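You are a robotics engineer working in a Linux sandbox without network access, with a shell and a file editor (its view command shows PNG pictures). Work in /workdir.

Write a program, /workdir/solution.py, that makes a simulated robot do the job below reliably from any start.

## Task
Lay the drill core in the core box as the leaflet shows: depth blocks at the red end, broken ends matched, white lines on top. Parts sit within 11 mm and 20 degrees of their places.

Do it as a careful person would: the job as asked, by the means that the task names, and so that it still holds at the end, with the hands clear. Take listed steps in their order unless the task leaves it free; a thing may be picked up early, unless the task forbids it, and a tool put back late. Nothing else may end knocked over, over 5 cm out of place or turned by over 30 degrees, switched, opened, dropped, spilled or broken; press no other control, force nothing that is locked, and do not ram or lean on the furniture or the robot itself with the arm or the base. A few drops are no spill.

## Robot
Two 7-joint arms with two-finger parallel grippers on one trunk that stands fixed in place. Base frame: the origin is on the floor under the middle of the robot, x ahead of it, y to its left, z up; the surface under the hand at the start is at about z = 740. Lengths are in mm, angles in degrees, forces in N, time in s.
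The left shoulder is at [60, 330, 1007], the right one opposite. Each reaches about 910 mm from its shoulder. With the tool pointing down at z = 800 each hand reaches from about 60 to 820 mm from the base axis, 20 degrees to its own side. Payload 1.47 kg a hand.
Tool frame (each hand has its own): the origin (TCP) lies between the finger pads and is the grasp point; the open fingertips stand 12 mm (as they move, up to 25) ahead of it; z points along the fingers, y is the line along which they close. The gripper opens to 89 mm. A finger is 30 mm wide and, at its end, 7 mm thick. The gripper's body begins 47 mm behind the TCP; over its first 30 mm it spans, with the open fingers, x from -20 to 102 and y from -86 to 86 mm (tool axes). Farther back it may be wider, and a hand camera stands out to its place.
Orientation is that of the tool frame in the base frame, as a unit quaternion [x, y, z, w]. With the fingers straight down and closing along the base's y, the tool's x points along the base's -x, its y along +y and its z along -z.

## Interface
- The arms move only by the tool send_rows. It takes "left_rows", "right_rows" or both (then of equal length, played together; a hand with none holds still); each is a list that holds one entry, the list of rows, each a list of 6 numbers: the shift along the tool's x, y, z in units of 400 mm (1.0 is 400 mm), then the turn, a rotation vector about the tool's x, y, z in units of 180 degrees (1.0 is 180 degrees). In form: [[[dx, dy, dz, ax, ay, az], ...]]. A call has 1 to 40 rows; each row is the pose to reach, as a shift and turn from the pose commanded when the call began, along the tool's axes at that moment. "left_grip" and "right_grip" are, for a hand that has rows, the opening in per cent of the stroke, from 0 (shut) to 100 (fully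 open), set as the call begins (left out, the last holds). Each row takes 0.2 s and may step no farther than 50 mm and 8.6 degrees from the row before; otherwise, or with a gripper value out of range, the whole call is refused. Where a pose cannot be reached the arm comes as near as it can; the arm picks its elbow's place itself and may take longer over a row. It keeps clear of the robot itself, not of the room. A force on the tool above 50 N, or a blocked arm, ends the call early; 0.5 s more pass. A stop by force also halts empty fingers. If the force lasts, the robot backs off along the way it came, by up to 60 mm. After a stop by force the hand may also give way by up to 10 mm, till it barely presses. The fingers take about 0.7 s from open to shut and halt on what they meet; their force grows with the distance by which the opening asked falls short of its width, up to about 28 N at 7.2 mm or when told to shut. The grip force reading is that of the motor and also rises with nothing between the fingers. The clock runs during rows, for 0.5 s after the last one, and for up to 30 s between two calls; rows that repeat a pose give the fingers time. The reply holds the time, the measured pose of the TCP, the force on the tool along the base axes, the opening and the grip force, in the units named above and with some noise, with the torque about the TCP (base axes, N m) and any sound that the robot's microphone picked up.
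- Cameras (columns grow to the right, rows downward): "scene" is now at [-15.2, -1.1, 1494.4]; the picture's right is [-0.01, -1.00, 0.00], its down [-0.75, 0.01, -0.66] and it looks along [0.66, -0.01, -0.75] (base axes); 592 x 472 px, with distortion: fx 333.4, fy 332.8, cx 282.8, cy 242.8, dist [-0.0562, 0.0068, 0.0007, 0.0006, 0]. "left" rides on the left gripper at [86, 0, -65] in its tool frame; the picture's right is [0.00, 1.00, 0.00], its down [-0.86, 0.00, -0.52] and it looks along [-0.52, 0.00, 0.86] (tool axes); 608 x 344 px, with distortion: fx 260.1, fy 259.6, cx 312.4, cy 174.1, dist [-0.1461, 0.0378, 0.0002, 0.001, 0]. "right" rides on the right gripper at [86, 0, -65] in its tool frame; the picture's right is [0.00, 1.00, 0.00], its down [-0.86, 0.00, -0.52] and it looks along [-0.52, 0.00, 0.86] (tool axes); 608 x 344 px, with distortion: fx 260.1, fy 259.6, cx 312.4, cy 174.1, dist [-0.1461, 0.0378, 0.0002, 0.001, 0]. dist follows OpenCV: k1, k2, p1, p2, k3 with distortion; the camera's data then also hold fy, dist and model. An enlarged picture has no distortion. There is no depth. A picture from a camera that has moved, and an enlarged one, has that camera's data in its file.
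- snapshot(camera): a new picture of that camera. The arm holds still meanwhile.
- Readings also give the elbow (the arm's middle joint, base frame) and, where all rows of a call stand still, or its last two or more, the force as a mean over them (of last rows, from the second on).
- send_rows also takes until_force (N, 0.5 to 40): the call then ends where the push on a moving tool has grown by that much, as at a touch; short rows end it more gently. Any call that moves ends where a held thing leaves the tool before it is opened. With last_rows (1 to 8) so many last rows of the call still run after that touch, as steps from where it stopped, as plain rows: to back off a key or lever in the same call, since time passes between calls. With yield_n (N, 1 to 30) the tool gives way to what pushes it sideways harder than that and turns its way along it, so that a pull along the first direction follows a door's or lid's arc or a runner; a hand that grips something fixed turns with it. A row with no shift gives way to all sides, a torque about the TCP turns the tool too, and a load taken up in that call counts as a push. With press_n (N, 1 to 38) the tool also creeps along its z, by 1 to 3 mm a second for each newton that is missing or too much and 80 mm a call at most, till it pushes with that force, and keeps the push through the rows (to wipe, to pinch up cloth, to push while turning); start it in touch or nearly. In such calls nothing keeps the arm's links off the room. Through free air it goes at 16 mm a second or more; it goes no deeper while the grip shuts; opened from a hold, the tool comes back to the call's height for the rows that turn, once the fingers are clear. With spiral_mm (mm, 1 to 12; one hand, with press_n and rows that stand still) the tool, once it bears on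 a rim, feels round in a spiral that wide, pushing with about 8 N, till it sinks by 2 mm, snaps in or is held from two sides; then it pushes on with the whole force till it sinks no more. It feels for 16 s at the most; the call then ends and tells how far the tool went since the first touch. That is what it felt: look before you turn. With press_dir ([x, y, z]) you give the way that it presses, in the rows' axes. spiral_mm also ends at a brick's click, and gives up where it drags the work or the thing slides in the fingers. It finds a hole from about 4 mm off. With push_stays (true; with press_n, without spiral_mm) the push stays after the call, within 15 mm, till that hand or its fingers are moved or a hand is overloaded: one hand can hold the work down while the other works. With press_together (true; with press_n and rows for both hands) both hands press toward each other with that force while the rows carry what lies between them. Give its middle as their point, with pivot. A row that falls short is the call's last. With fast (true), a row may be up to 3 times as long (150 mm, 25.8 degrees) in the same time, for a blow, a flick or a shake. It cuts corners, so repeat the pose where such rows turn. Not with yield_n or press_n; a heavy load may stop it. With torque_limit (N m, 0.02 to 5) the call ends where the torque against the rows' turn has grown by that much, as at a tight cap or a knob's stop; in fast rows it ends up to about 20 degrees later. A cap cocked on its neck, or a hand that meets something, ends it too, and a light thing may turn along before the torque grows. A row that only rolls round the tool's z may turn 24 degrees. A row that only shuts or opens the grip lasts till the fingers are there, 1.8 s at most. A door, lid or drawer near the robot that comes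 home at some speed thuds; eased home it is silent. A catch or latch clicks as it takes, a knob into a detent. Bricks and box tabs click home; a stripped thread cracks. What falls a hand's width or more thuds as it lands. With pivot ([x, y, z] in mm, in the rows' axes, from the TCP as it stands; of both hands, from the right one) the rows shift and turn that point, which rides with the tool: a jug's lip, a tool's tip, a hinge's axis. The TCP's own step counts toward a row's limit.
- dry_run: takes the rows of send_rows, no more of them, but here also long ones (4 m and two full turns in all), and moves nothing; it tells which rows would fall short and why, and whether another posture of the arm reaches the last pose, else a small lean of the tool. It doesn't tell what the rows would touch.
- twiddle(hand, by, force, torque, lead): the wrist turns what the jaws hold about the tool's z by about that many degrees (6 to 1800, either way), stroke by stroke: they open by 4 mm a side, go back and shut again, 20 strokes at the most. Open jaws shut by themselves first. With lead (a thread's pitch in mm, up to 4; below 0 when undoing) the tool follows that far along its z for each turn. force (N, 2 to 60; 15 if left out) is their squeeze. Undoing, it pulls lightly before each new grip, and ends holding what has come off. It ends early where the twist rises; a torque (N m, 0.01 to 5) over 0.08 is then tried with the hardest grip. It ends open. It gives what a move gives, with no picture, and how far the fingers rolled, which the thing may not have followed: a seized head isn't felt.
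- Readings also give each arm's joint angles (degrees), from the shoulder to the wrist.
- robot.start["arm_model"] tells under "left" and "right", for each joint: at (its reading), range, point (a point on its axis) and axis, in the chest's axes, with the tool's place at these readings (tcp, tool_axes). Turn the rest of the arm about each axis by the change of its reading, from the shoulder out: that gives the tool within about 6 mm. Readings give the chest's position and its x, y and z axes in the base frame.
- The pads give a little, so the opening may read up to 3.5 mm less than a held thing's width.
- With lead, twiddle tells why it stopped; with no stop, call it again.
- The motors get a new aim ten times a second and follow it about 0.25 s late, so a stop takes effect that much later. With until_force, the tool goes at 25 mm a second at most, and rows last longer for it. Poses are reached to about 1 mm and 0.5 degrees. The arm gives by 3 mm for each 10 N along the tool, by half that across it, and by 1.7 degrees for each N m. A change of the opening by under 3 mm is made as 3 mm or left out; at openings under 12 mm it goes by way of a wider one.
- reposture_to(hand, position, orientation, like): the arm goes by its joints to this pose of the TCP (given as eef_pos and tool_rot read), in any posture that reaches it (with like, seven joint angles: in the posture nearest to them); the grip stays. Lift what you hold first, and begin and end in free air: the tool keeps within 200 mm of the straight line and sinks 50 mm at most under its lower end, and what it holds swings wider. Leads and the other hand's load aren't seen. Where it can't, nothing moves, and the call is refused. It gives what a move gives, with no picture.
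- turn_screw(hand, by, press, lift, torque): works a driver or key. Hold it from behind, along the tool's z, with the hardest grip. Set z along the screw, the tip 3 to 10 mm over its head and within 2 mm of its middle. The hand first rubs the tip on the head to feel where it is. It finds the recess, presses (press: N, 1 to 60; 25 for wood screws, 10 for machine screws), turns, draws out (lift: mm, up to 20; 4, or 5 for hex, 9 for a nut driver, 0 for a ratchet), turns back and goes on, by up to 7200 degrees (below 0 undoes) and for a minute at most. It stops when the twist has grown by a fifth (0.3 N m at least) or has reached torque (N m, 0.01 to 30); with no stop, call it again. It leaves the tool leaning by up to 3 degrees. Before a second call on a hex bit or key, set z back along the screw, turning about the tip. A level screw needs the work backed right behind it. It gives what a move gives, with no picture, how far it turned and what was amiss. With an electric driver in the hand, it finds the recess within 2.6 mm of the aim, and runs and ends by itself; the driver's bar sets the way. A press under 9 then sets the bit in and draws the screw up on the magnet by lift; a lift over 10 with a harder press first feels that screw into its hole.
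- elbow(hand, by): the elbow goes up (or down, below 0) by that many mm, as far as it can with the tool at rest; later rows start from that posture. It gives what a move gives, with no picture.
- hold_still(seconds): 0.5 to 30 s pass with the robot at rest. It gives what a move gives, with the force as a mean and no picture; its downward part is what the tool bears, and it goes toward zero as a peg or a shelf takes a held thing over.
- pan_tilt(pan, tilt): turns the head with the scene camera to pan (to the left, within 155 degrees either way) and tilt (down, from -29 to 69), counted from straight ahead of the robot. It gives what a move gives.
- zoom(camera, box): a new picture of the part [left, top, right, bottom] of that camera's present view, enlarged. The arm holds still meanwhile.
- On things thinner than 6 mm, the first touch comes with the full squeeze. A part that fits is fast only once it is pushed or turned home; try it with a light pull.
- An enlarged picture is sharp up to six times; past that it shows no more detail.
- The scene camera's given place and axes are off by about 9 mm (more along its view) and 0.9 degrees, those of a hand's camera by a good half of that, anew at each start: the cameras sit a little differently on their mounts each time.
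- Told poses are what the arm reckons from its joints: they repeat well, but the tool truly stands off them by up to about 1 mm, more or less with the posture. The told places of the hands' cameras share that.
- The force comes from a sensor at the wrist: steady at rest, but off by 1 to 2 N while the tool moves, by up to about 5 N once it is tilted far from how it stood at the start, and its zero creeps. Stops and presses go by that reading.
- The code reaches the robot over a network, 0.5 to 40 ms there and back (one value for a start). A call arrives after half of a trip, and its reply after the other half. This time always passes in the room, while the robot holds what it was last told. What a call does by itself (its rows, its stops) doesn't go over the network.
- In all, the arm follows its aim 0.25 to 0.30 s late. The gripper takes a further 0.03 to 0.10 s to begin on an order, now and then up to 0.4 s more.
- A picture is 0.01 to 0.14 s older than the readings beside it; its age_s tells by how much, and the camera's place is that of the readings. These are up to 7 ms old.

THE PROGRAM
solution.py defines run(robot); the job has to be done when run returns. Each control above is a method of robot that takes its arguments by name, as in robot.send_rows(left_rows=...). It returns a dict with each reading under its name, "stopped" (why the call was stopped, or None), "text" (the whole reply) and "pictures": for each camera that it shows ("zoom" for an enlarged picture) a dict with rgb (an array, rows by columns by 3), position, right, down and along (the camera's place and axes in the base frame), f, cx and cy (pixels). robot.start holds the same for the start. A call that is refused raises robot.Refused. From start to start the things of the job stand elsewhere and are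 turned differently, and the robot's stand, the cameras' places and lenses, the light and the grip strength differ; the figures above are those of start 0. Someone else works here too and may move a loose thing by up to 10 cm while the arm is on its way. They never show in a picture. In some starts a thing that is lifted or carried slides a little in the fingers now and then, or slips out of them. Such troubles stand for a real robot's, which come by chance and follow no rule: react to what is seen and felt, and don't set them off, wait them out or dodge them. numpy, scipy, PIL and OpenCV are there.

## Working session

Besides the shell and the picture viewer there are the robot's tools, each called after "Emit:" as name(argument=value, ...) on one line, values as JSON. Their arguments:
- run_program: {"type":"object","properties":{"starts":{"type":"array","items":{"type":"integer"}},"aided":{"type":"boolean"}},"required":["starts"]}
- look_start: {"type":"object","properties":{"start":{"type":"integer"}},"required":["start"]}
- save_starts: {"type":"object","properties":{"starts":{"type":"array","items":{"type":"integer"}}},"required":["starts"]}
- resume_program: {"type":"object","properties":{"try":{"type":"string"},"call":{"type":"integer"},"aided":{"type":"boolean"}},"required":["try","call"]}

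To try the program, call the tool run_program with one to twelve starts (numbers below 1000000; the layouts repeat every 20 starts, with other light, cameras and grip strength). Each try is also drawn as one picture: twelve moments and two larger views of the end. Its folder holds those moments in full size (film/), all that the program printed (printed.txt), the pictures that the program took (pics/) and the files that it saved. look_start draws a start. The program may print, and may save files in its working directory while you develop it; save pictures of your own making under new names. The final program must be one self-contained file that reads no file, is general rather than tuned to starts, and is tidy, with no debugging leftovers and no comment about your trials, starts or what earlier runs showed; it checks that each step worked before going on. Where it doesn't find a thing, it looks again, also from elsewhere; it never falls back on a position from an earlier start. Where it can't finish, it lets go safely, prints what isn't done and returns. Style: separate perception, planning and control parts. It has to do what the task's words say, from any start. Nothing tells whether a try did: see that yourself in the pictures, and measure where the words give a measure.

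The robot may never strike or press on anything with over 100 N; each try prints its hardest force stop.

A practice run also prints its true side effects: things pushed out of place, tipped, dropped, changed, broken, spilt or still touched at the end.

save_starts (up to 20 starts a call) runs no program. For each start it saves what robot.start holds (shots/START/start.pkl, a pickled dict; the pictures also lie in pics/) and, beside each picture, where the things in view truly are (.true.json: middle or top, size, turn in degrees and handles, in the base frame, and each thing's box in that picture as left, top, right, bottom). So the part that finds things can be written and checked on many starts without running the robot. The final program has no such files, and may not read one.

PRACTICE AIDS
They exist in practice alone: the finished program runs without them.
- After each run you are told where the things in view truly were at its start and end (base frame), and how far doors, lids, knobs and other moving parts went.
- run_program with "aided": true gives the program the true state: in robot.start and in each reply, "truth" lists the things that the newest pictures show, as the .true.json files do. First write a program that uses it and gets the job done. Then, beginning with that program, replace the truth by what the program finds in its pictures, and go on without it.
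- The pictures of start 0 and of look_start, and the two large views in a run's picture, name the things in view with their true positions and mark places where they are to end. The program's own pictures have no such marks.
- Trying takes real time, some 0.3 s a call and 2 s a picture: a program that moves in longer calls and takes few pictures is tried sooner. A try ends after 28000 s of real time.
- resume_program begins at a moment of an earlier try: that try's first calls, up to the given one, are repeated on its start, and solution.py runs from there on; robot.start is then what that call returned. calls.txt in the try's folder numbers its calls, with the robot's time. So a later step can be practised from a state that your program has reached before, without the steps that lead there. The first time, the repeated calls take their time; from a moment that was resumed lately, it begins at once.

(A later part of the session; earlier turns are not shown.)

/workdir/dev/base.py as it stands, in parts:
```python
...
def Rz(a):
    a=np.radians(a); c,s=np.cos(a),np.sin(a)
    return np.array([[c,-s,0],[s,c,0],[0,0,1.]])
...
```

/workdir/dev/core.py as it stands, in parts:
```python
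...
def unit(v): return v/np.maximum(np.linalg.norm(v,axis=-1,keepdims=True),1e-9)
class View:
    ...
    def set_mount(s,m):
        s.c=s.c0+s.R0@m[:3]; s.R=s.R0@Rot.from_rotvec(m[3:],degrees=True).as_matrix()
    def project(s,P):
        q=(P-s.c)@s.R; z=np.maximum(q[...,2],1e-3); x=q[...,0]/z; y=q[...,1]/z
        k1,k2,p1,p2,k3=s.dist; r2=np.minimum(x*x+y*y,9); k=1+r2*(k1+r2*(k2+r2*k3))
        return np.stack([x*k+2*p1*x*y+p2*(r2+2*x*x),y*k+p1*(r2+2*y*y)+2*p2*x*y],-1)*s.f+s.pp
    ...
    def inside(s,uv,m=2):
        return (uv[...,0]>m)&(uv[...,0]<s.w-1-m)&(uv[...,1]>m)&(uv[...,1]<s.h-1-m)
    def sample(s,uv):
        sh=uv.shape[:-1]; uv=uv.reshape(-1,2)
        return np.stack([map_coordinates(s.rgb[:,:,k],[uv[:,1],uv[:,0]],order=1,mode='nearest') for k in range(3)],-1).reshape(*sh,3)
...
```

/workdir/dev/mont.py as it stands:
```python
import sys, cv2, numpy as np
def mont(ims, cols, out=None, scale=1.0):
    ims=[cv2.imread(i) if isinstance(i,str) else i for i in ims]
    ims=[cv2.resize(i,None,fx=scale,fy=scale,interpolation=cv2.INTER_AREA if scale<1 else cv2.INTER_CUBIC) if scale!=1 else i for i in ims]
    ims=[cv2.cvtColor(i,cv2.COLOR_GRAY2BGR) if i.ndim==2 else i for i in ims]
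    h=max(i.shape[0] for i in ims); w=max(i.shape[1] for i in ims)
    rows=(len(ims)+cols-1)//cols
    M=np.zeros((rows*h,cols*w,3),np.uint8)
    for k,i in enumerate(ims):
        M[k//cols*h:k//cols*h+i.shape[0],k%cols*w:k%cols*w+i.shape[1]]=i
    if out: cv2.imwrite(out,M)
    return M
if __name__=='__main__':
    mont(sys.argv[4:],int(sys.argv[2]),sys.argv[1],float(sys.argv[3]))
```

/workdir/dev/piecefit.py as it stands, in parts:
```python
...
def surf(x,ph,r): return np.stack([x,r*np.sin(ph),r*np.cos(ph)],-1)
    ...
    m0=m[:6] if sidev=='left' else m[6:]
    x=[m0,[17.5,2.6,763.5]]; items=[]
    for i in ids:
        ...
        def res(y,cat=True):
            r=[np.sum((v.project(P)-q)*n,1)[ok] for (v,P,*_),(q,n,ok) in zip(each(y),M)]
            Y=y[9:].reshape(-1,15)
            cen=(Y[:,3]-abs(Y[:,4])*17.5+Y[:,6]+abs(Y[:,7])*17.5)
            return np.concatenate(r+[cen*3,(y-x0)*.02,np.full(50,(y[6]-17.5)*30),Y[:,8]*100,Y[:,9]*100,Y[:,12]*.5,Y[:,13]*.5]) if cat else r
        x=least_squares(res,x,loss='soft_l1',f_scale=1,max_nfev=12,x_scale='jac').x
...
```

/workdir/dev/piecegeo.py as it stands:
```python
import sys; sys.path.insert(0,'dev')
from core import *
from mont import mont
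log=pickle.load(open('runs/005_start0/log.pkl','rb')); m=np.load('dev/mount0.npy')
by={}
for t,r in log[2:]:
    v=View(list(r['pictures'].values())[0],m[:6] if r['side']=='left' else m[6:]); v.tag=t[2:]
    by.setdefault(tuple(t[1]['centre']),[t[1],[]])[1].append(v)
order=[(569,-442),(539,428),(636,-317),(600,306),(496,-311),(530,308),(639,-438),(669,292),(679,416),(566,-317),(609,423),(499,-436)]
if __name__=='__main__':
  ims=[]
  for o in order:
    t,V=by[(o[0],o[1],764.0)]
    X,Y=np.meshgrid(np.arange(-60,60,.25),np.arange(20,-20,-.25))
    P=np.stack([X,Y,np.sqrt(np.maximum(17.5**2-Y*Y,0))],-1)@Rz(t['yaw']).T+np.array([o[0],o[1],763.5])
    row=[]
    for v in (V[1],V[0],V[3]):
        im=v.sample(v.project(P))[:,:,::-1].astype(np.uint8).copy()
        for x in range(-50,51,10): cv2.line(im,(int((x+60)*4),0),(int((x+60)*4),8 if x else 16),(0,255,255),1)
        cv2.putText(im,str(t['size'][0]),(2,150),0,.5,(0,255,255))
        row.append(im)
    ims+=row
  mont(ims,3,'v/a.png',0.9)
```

```bash
cd /workdir; sed -i "s/(y\[6\]-17.5)\*30/(y[6]-18)*30/; s/\[17.5,2.6,763.5\]/[18,2.6,763.5]/" dev/piecefit.py; cat >> dev/piecefit.py <<'EOF'
    for k,(i,(t,V)) in enumerate(zip(ids,items)):
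        y=x[9+15*k:24+15*k]; R=Rz(y[2]); o=np.array([y[0],y[1],x[8]])
        ph=np.radians(np.arange(-130,131,5.)); X=np.arange(-8,8,.1)+y[5]; pts=[]
        for v in V:
            v.set_mount(x[:6]); cam=(v.c-o)@R
            P=surf(X[None]+0*ph[:,None],ph[:,None]+0*X,18); uv=v.project(P@R.T+o)
            g=np.linalg.norm(gaussian_filter1d(v.sample(uv),3,axis=1,order=1),axis=2)
            n=surf(0*ph,ph,1); ok=(np.sum(unit(cam-P[:,80])*n,1)>.4)&(abs(ph)>.15)&v.inside(uv).all(1)
            pts+=list(zip(ph[ok],X[g.argmax(1)][ok]))
        p,xx=np.array(pts).T
        out=[]
        for ks in ((1,),(2,),(3,),(1,2),(1,3),(2,3),(1,2,3)):
            A=np.stack([p*0+1]+[f(kk*p) for kk in ks for f in (np.sin,np.cos)],1); c=least_squares(lambda c:A@c-xx,np.r_[y[5],np.zeros(len(ks)*2)],loss='soft_l1',f_scale=.2).x
            out.append((ks,round(float(np.median(abs(A@c-xx))),2),c.round(1).tolist()))
        print('   wave',i,np.degrees([p.min(),p.max()]),[o[1] for o in out],out[3][2],out[4][2])
EOF
python3 dev/piecefit.py | grep -v '^ *\['
```

```text
10 0.4897925786100683 [  1.31   1.2   12.17   0.58  -0.28  -0.52  18.01   2.69 763.89] [ 1.9   1.42 11.41  0.5  -0.07 -1.11]
6 0.3498588570091728 [  0.29   0.65  12.88   0.42   0.11  -0.3   18.     2.7  763.62] [ 1.9   1.42 11.41  0.5  -0.07 -1.11]
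4 0.3472965990126987 [  0.15   0.65  12.9    0.43   0.16  -0.37  18.     2.7  763.58] [ 1.9   1.42 11.41  0.5  -0.07 -1.11]
0 [ 569.17 -442.1   -88.99  -35.37    0.      1.5    27.72    0.44   -0.      0.01   -0.24    2.59   -2.48    0.86   -0.  ] [569.0, -442.0, 764.0] -89.0 72.0 70.7
2 [ 636.5  -316.64  -88.98  -38.46   -0.25   -8.04   31.38    0.65   -0.      0.01    2.67   -0.77    4.92   -2.92   -0.  ] [636.0, -317.0, 764.0] -89.0 87.0 85.6
4 [ 496.34 -311.81   90.98  -45.74   -0.01  -10.43   36.57   -0.53    0.     -0.      4.26   -2.1    -0.66    1.36    0.  ] [496.0, -311.0, 764.0] 91.0 92.0 91.8
6 [ 639.01 -438.35  -88.93  -46.27    0.2     4.33   43.55   -0.36   -0.      0.      0.4     2.06   -1.7     0.99   -0.  ] [639.0, -438.0, 764.0] -89.0 101.0 99.6
9 [ 566.62 -317.57  -88.98  -41.68    0.3     1.2    36.06   -0.62   -0.01   -0.01    4.38   -2.45    5.95   -2.66   -0.  ] [566.0, -317.0, 764.0] -89.0 95.0 93.9
11 [ 499.11 -435.86  -88.92  -39.51    0.48   -1.87   47.86    0.      0.02    0.01    2.17   -0.01   -5.71    3.33   -0.  ] [499.0, -436.0, 764.0] -89.0 97.0 95.9
   wave 0 [-90. 100.] [0.56, 0.15, 0.34, 0.17, 0.06, 0.11, 0.06] [2.6, -0.0, -1.7, 2.5, 0.6] [1.4, 2.1, 0.0, 1.2, 0.0]
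   wave 2 [-90. 100.] [0.38, 0.29, 0.41, 0.12, 0.09, 0.15, 0.09] [-10.6, 2.6, 5.8, -0.8, -3.4] [-7.1, 1.9, -0.2, -0.4, -1.1]
   wave 4 [-100.   85.] [0.42, 0.33, 0.37, 0.13, 0.07, 0.12, 0.07] [-7.3, 3.3, -6.2, -1.5, 3.2] [-11.1, 2.0, -0.0, -0.7, 0.9]
   wave 6 [-85. 100.] [0.48, 0.19, 0.36, 0.16, 0.09, 0.14, 0.08] [7.3, -0.1, -5.0, 2.5, 2.2] [4.1, 2.1, -0.1, 1.1, 0.3]
   wave 9 [-90. 100.] [0.5, 0.44, 0.41, 0.18, 0.14, 0.17, 0.14] [-0.7, 3.6, 3.9, -2.0, -2.0] [1.9, 1.9, -0.2, -1.0, -0.4]
   wave 11 [-90. 100.] [0.43, 0.28, 0.48, 0.15, 0.09, 0.21, 0.09] [1.1, 2.1, -6.6, 0.1, 3.8] [-2.8, 2.2, -0.0, -0.0, 1.2]
10 0.47384721868596136 [ -2.65  -2.39   0.35  -0.35  -0.1   -0.45  18.01   2.64 763.99] [-2.4  -2.33 -0.29 -0.37 -0.01 -0.49]
6 0.31526570566798207 [ -3.71  -2.18   0.63  -0.39   0.28  -0.68  18.     2.63 764.45] [-2.4  -2.33 -0.29 -0.37 -0.01 -0.49]
4 0.31451736875230285 [ -3.64  -2.2    0.64  -0.4    0.25  -0.61  18.     2.63 764.44] [-2.4  -2.33 -0.29 -0.37 -0.01 -0.49]
1 [538.46 427.91  86.14 -41.87   0.45  -6.17  45.21  -0.26   0.02   0.01   0.99   1.27   5.61  -3.12  -0.  ] [539.0, 428.0, 764.0] 86.0 100.0 99.4
3 [599.15 305.97 -93.82 -31.06   0.63   9.42  42.15  -0.    -0.02   0.     4.85  -2.78   5.38  -2.07  -0.  ] [600.0, 306.0, 764.0] -94.0 85.0 84.3
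5 [529.12 308.9  -93.87 -25.69  -0.53   0.81  31.22   0.21   0.01   0.01   1.42   0.71  -5.73   3.26   0.  ] [530.0, 308.0, 764.0] -94.0 71.0 69.9
7 [668.32 292.42  86.16 -29.05  -0.36   7.31  35.28  -0.    -0.    -0.01   0.51   1.86   5.34  -2.79  -0.  ] [669.0, 292.0, 764.0] 86.0 71.0 70.6
8 [677.94 416.27 -93.85 -36.78  -0.    -6.87  31.4    0.31  -0.01   0.     2.41  -0.3    4.62  -2.93   0.  ] [679.0, 416.0, 764.0] -94.0 74.0 73.6
10 [608.37 422.91  86.19 -28.89  -0.62   6.82  31.27   0.49  -0.     0.01   3.87  -1.91  -5.49   2.73  -0.  ] [609.0, 423.0, 764.0] 86.0 81.0 79.6
   wave 1 [-100.   85.] [0.36, 0.17, 0.31, 0.1, 0.09, 0.11, 0.09] [-9.3, 0.8, 6.6, 1.4, -3.5] [-5.4, 2.0, 0.0, 0.7, -1.0]
   wave 3 [-85. 100.] [0.5, 0.45, 0.42, 0.18, 0.09, 0.18, 0.09] [6.9, 4.4, 4.3, -2.5, -1.7] [9.6, 2.2, 0.1, -1.1, -0.2]
   wave 5 [-85. 100.] [0.35, 0.2, 0.33, 0.12, 0.1, 0.15, 0.1] [3.8, 1.3, -6.5, 0.8, 3.6] [-0.1, 2.0, 0.0, 0.4, 1.1]
   wave 7 [-100.   85.] [0.41, 0.16, 0.37, 0.12, 0.07, 0.12, 0.07] [4.5, 0.4, 5.7, 1.9, -3.0] [8.2, 2.2, -0.2, 0.9, -0.7]
   wave 8 [-85. 100.] [0.3, 0.22, 0.45, 0.13, 0.13, 0.15, 0.11] [-9.2, 2.4, 5.6, -0.3, -3.4] [-5.6, 2.1, -0.4, -0.1, -1.1]
   wave 10 [-100.   85.] [0.49, 0.4, 0.44, 0.14, 0.08, 0.14, 0.07] [10.3, 4.3, -6.6, -2.2, 3.1] [6.3, 2.3, -0.2, -1.0, 0.7]
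```

```bash
cd /workdir; cat > dev/leaf.py <<'EOF'
import sys; sys.path.insert(0,'dev')
from core import *
log=pickle.load(open('runs/005_start0/log.pkl','rb'))
im=log[1][1]['pictures']['zoom']['rgb']
g=im.astype(float).min(2); m=(cv2.GaussianBlur(g,(0,0),.7)<78).astype(np.uint8)
m=cv2.morphologyEx(m,cv2.MORPH_OPEN,np.ones((5,5),np.uint8))
c=max(cv2.findContours(m,cv2.RETR_EXTERNAL,cv2.CHAIN_APPROX_NONE)[0],key=cv2.contourArea)[:,0].astype(np.float32)
q=cv2.approxPolyDP(c,8,True)[:,0]; print(q)
lines=[]
for a,b in zip(q,np.roll(q,-1,0)):
    d=unit(b-a); n=np.array([-d[1],d[0]]); t=(c-a)@d; sel=(abs((c-a)@n)<4)&(t>10)&(t<np.linalg.norm(b-a)-10)
    vx,vy,x0,y0=cv2.fitLine(c[sel],cv2.DIST_HUBER,0,.01,.01)[:,0]; lines.append(np.cross([x0,y0,1],[x0+vx,y0+vy,1]))
Q=np.array([np.cross(a,b) for a,b in zip(lines,lines[1:]+lines[:1])]); Q=Q[:,:2]/Q[:,2:]
Q=Q[np.argsort(np.arctan2(*(Q-Q.mean(0)).T[::-1]))]; print(Q)
S=4; D=(np.array([[-183,-105],[183,-105],[183,105],[-183,105]])+[190,110])*S
H=cv2.getPerspectiveTransform(np.float32(Q),np.float32(D)); w=cv2.warpPerspective(im,H,(380*S,220*S),flags=cv2.INTER_CUBIC)
w=np.clip(w*1.5,0,255).astype(np.uint8)
for y in (62.5,0,-62.5):
    out=[]
    for dy in (8,-8):
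        r=w[int((110-y-dy-1)*S):int((110-y-dy+1)*S)].astype(float).mean((0,2))
        from scipy.signal import find_peaks
        pk,_=find_peaks(-np.log(r),prominence=.15); out.append(pk/S-190)
    print(y,*out,sep='\n')
for x in range(-180,181,10):
    for y in (62.5+21,21,-62.5+21): cv2.line(w,((x+190)*S,int((110-y)*S)-(20 if x%50==0 else 8)),((x+190)*S,int((110-y)*S)),(255,255,0),1)
cv2.imwrite('v/a.png',w[:,:,::-1])
EOF
python3 dev/leaf.py
```

```text
[[540.  92.]
 [ 51. 111.]
 [ 53. 391.]
 [534. 371.]]
[[ 48.7  111.6 ]
 [540.26  91.45]
 [534.61 371.1 ]
 [ 52.88 391.65]]
62.5
[-182.   -164.25 -138.5   -98.75  -68.75  -33.     15.     48.75   94.5   131.25  164.25  182.5 ]
[-182.25 -164.25 -138.5  -103.25  -76.25  -36.25   17.25   47.75   84.5   131.5   164.25  182.5 ]
0
[-181.75 -164.25 -138.   -103.25  -57.75  -26.25    7.5    59.25   94.    138.    164.    182.25]
[-182.   -164.25 -138.25 -103.5   -49.25  -28.75    4.75   56.    100.    134.5   164.25  182.5 ]
-62.5
[-182.25 -164.25 -138.25 -107.    -65.5   -23.5     7.75   49.25   78.    137.5   160.75  166.    182.  ]
[-182.   -164.5  -138.25 -108.5   -70.25  -23.5    16.75   49.25   70.5   112.5   161.    165.25  182.25]
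```

View /workdir/v/a.png

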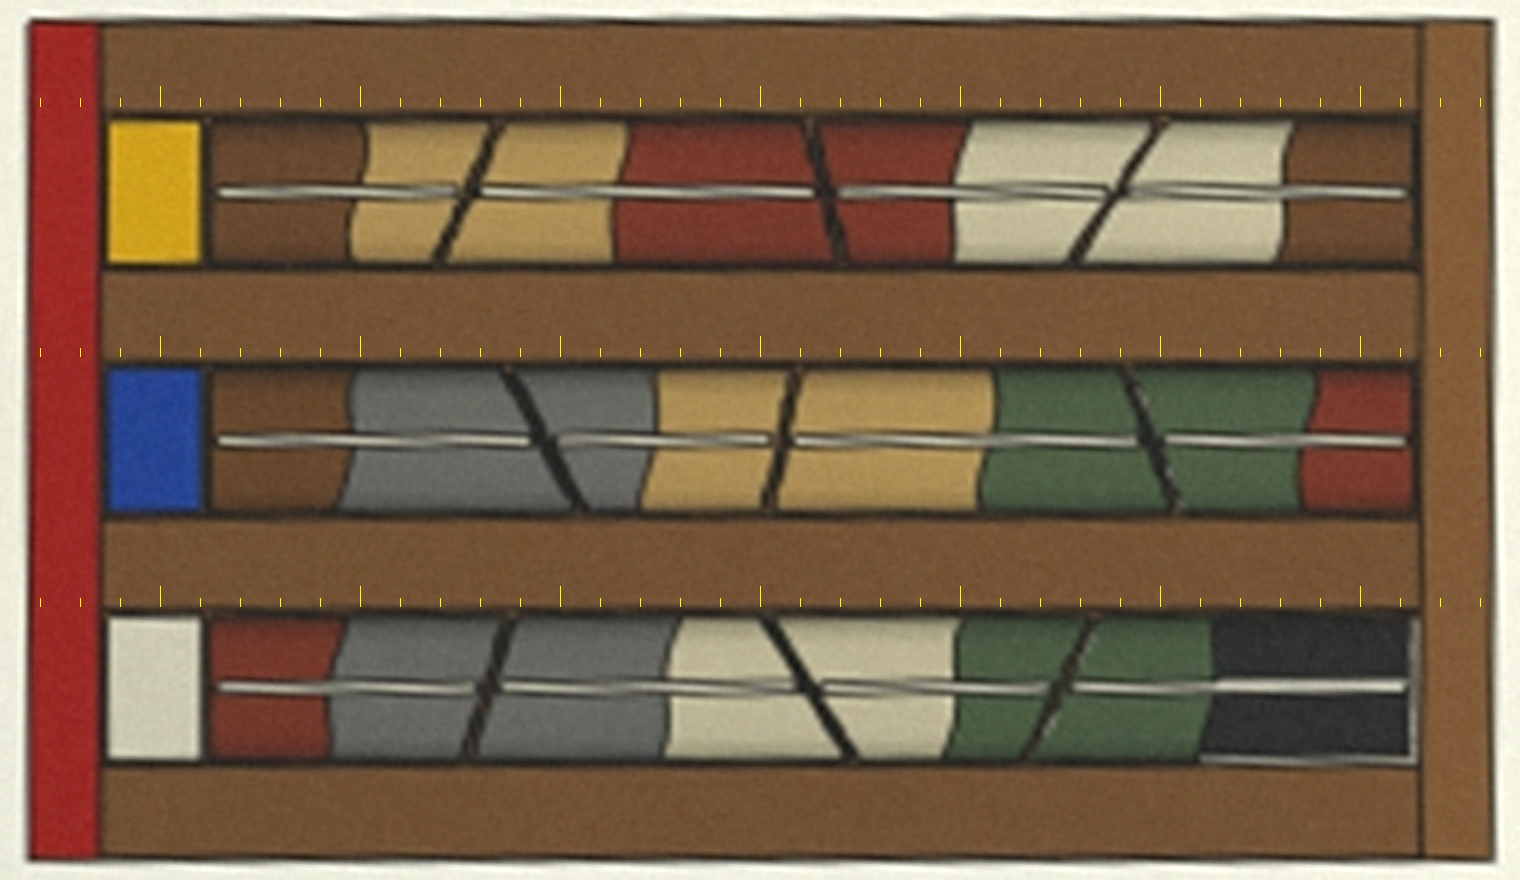

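```bash
cd /workdir; cat > dev/leafgeo.py <<'EOF'
import sys; sys.path.insert(0,'dev')
from core import *
from mont import mont
m=np.load('dev/mount0.npy')
l3=dict(pickle.load(open('runs/003_start0/log.pkl','rb')))
l4=[r for t,r in pickle.load(open('runs/004_start0/log.pkl','rb')) if t=='box']
mr=np.array([.2,.7,12,.43,.16,-.4]); ml=np.array([-3.3,-2.2,.3,-.4,.2,-.6])
a=View(l3['leaf']['pictures']['right'],mr); b=View(l3['sheet']['pictures']['zoom'])
A=np.array([[1411-1216,992-952],[1692-1216,992-952],[1697-1216,1194-952],[1411-1216,1196-952]],float)
B=np.array([[1751-1216,423],[1289-1216,443],[1254-1216,90],[1759-1216,71]],float)
def corners(x):
    P=np.array([[0,-x[4]/2,0],[0,x[4]/2,0],[x[5]*np.sin(np.radians(x[3])),x[4]/2,x[5]*np.cos(np.radians(x[3]))],[x[5]*np.sin(np.radians(x[3])),-x[4]/2,x[5]*np.cos(np.radians(x[3]))]])
    return P@Rz(x[2]).T+[x[0],x[1],742]
def res(x):
    b.set_mount(x[6:]); return np.r_[(a.project(corners(x))-A).ravel(),(b.project(corners(x))-B).ravel()/2,x[6:]/[6,6,10,.6,.6,.6]]
x=least_squares(res,np.r_[780,0,0,30,400,280,np.zeros(6)]).x; print(x,res(x)); print(corners(x))
# floor height: profile on divider side face
v=View(list(l4[2]['pictures'].values())[0],m[6:]); R=Rz(-102.42); o=np.array([618.14,-36.16,740])
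ims=[]
for r in (l4[3],l4[9],l4[2]):
    v=View(list(r['pictures'].values())[0],m[6:] if r['side']=='right' else m[:6])
    Y,Z=np.meshgrid(np.arange(-110,110,.25),np.arange(55,-5,-.25))
    im=v.sample(v.project(np.stack([Y*0+165.5,Y,Z],-1)@R.T+o))[:,:,::-1].clip(0,170)*1.5
    im=im.astype(np.uint8).copy()
    for z in range(0,51,2): cv2.line(im,(430,int((55-z)*4)),(440+(10 if z%10==0 else 0),int((55-z)*4)),(0,255,255),1)
    ims.append(im)
for k in ('right_rack','left_rack'):
    v=View(list(l3[k]['pictures'].values())[0],mr if k[0]=='r' else ml)
    c,yaw=((568,-377),-89) if k[0]=='r' else ((604,362),-94)
    X,Y=np.meshgrid(np.arange(-147,147,1/3),np.arange(110,-110,-1/3))
    im=(255*(v.sample(v.project(np.stack([X,Y,X*0+8],-1)@Rz(yaw).T+[*c,740]))[:,:,::-1]/255)**.6).astype(np.uint8).copy()
    for y in range(-100,101,10): cv2.line(im,(436,int((110-y)*3)),(446,int((110-y)*3)),(0,255,255),1)
    for xx in range(-140,141,10): cv2.line(im,(int((147+xx)*3),225),(int((147+xx)*3),230+(10 if xx%50==0 else 0)),(0,255,255),1)
    ims.append(im)
cv2.imwrite('v/a.png',np.hstack([np.vstack(ims[:3])[:660],ims[3]]))
EOF
python3 dev/leafgeo.py
```

```text
[787.33   0.29   1.6   29.54 423.88 304.33  -1.52   0.49 -20.85   0.19  -0.52   0.73] [ 0.86  0.87  0.13 -0.49 -0.32 -0.52 -0.66 -0.44 -0.26  0.74  0.    0.35 -0.2  -0.64  0.37 -0.33 -0.25  0.08 -2.09  0.31 -0.86  1.21]
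[[ 793.23 -211.57  742.  ]
 [ 781.43  212.15  742.  ]
 [ 931.42  216.33 1006.76]
 [ 943.22 -207.39 1006.76]]
```

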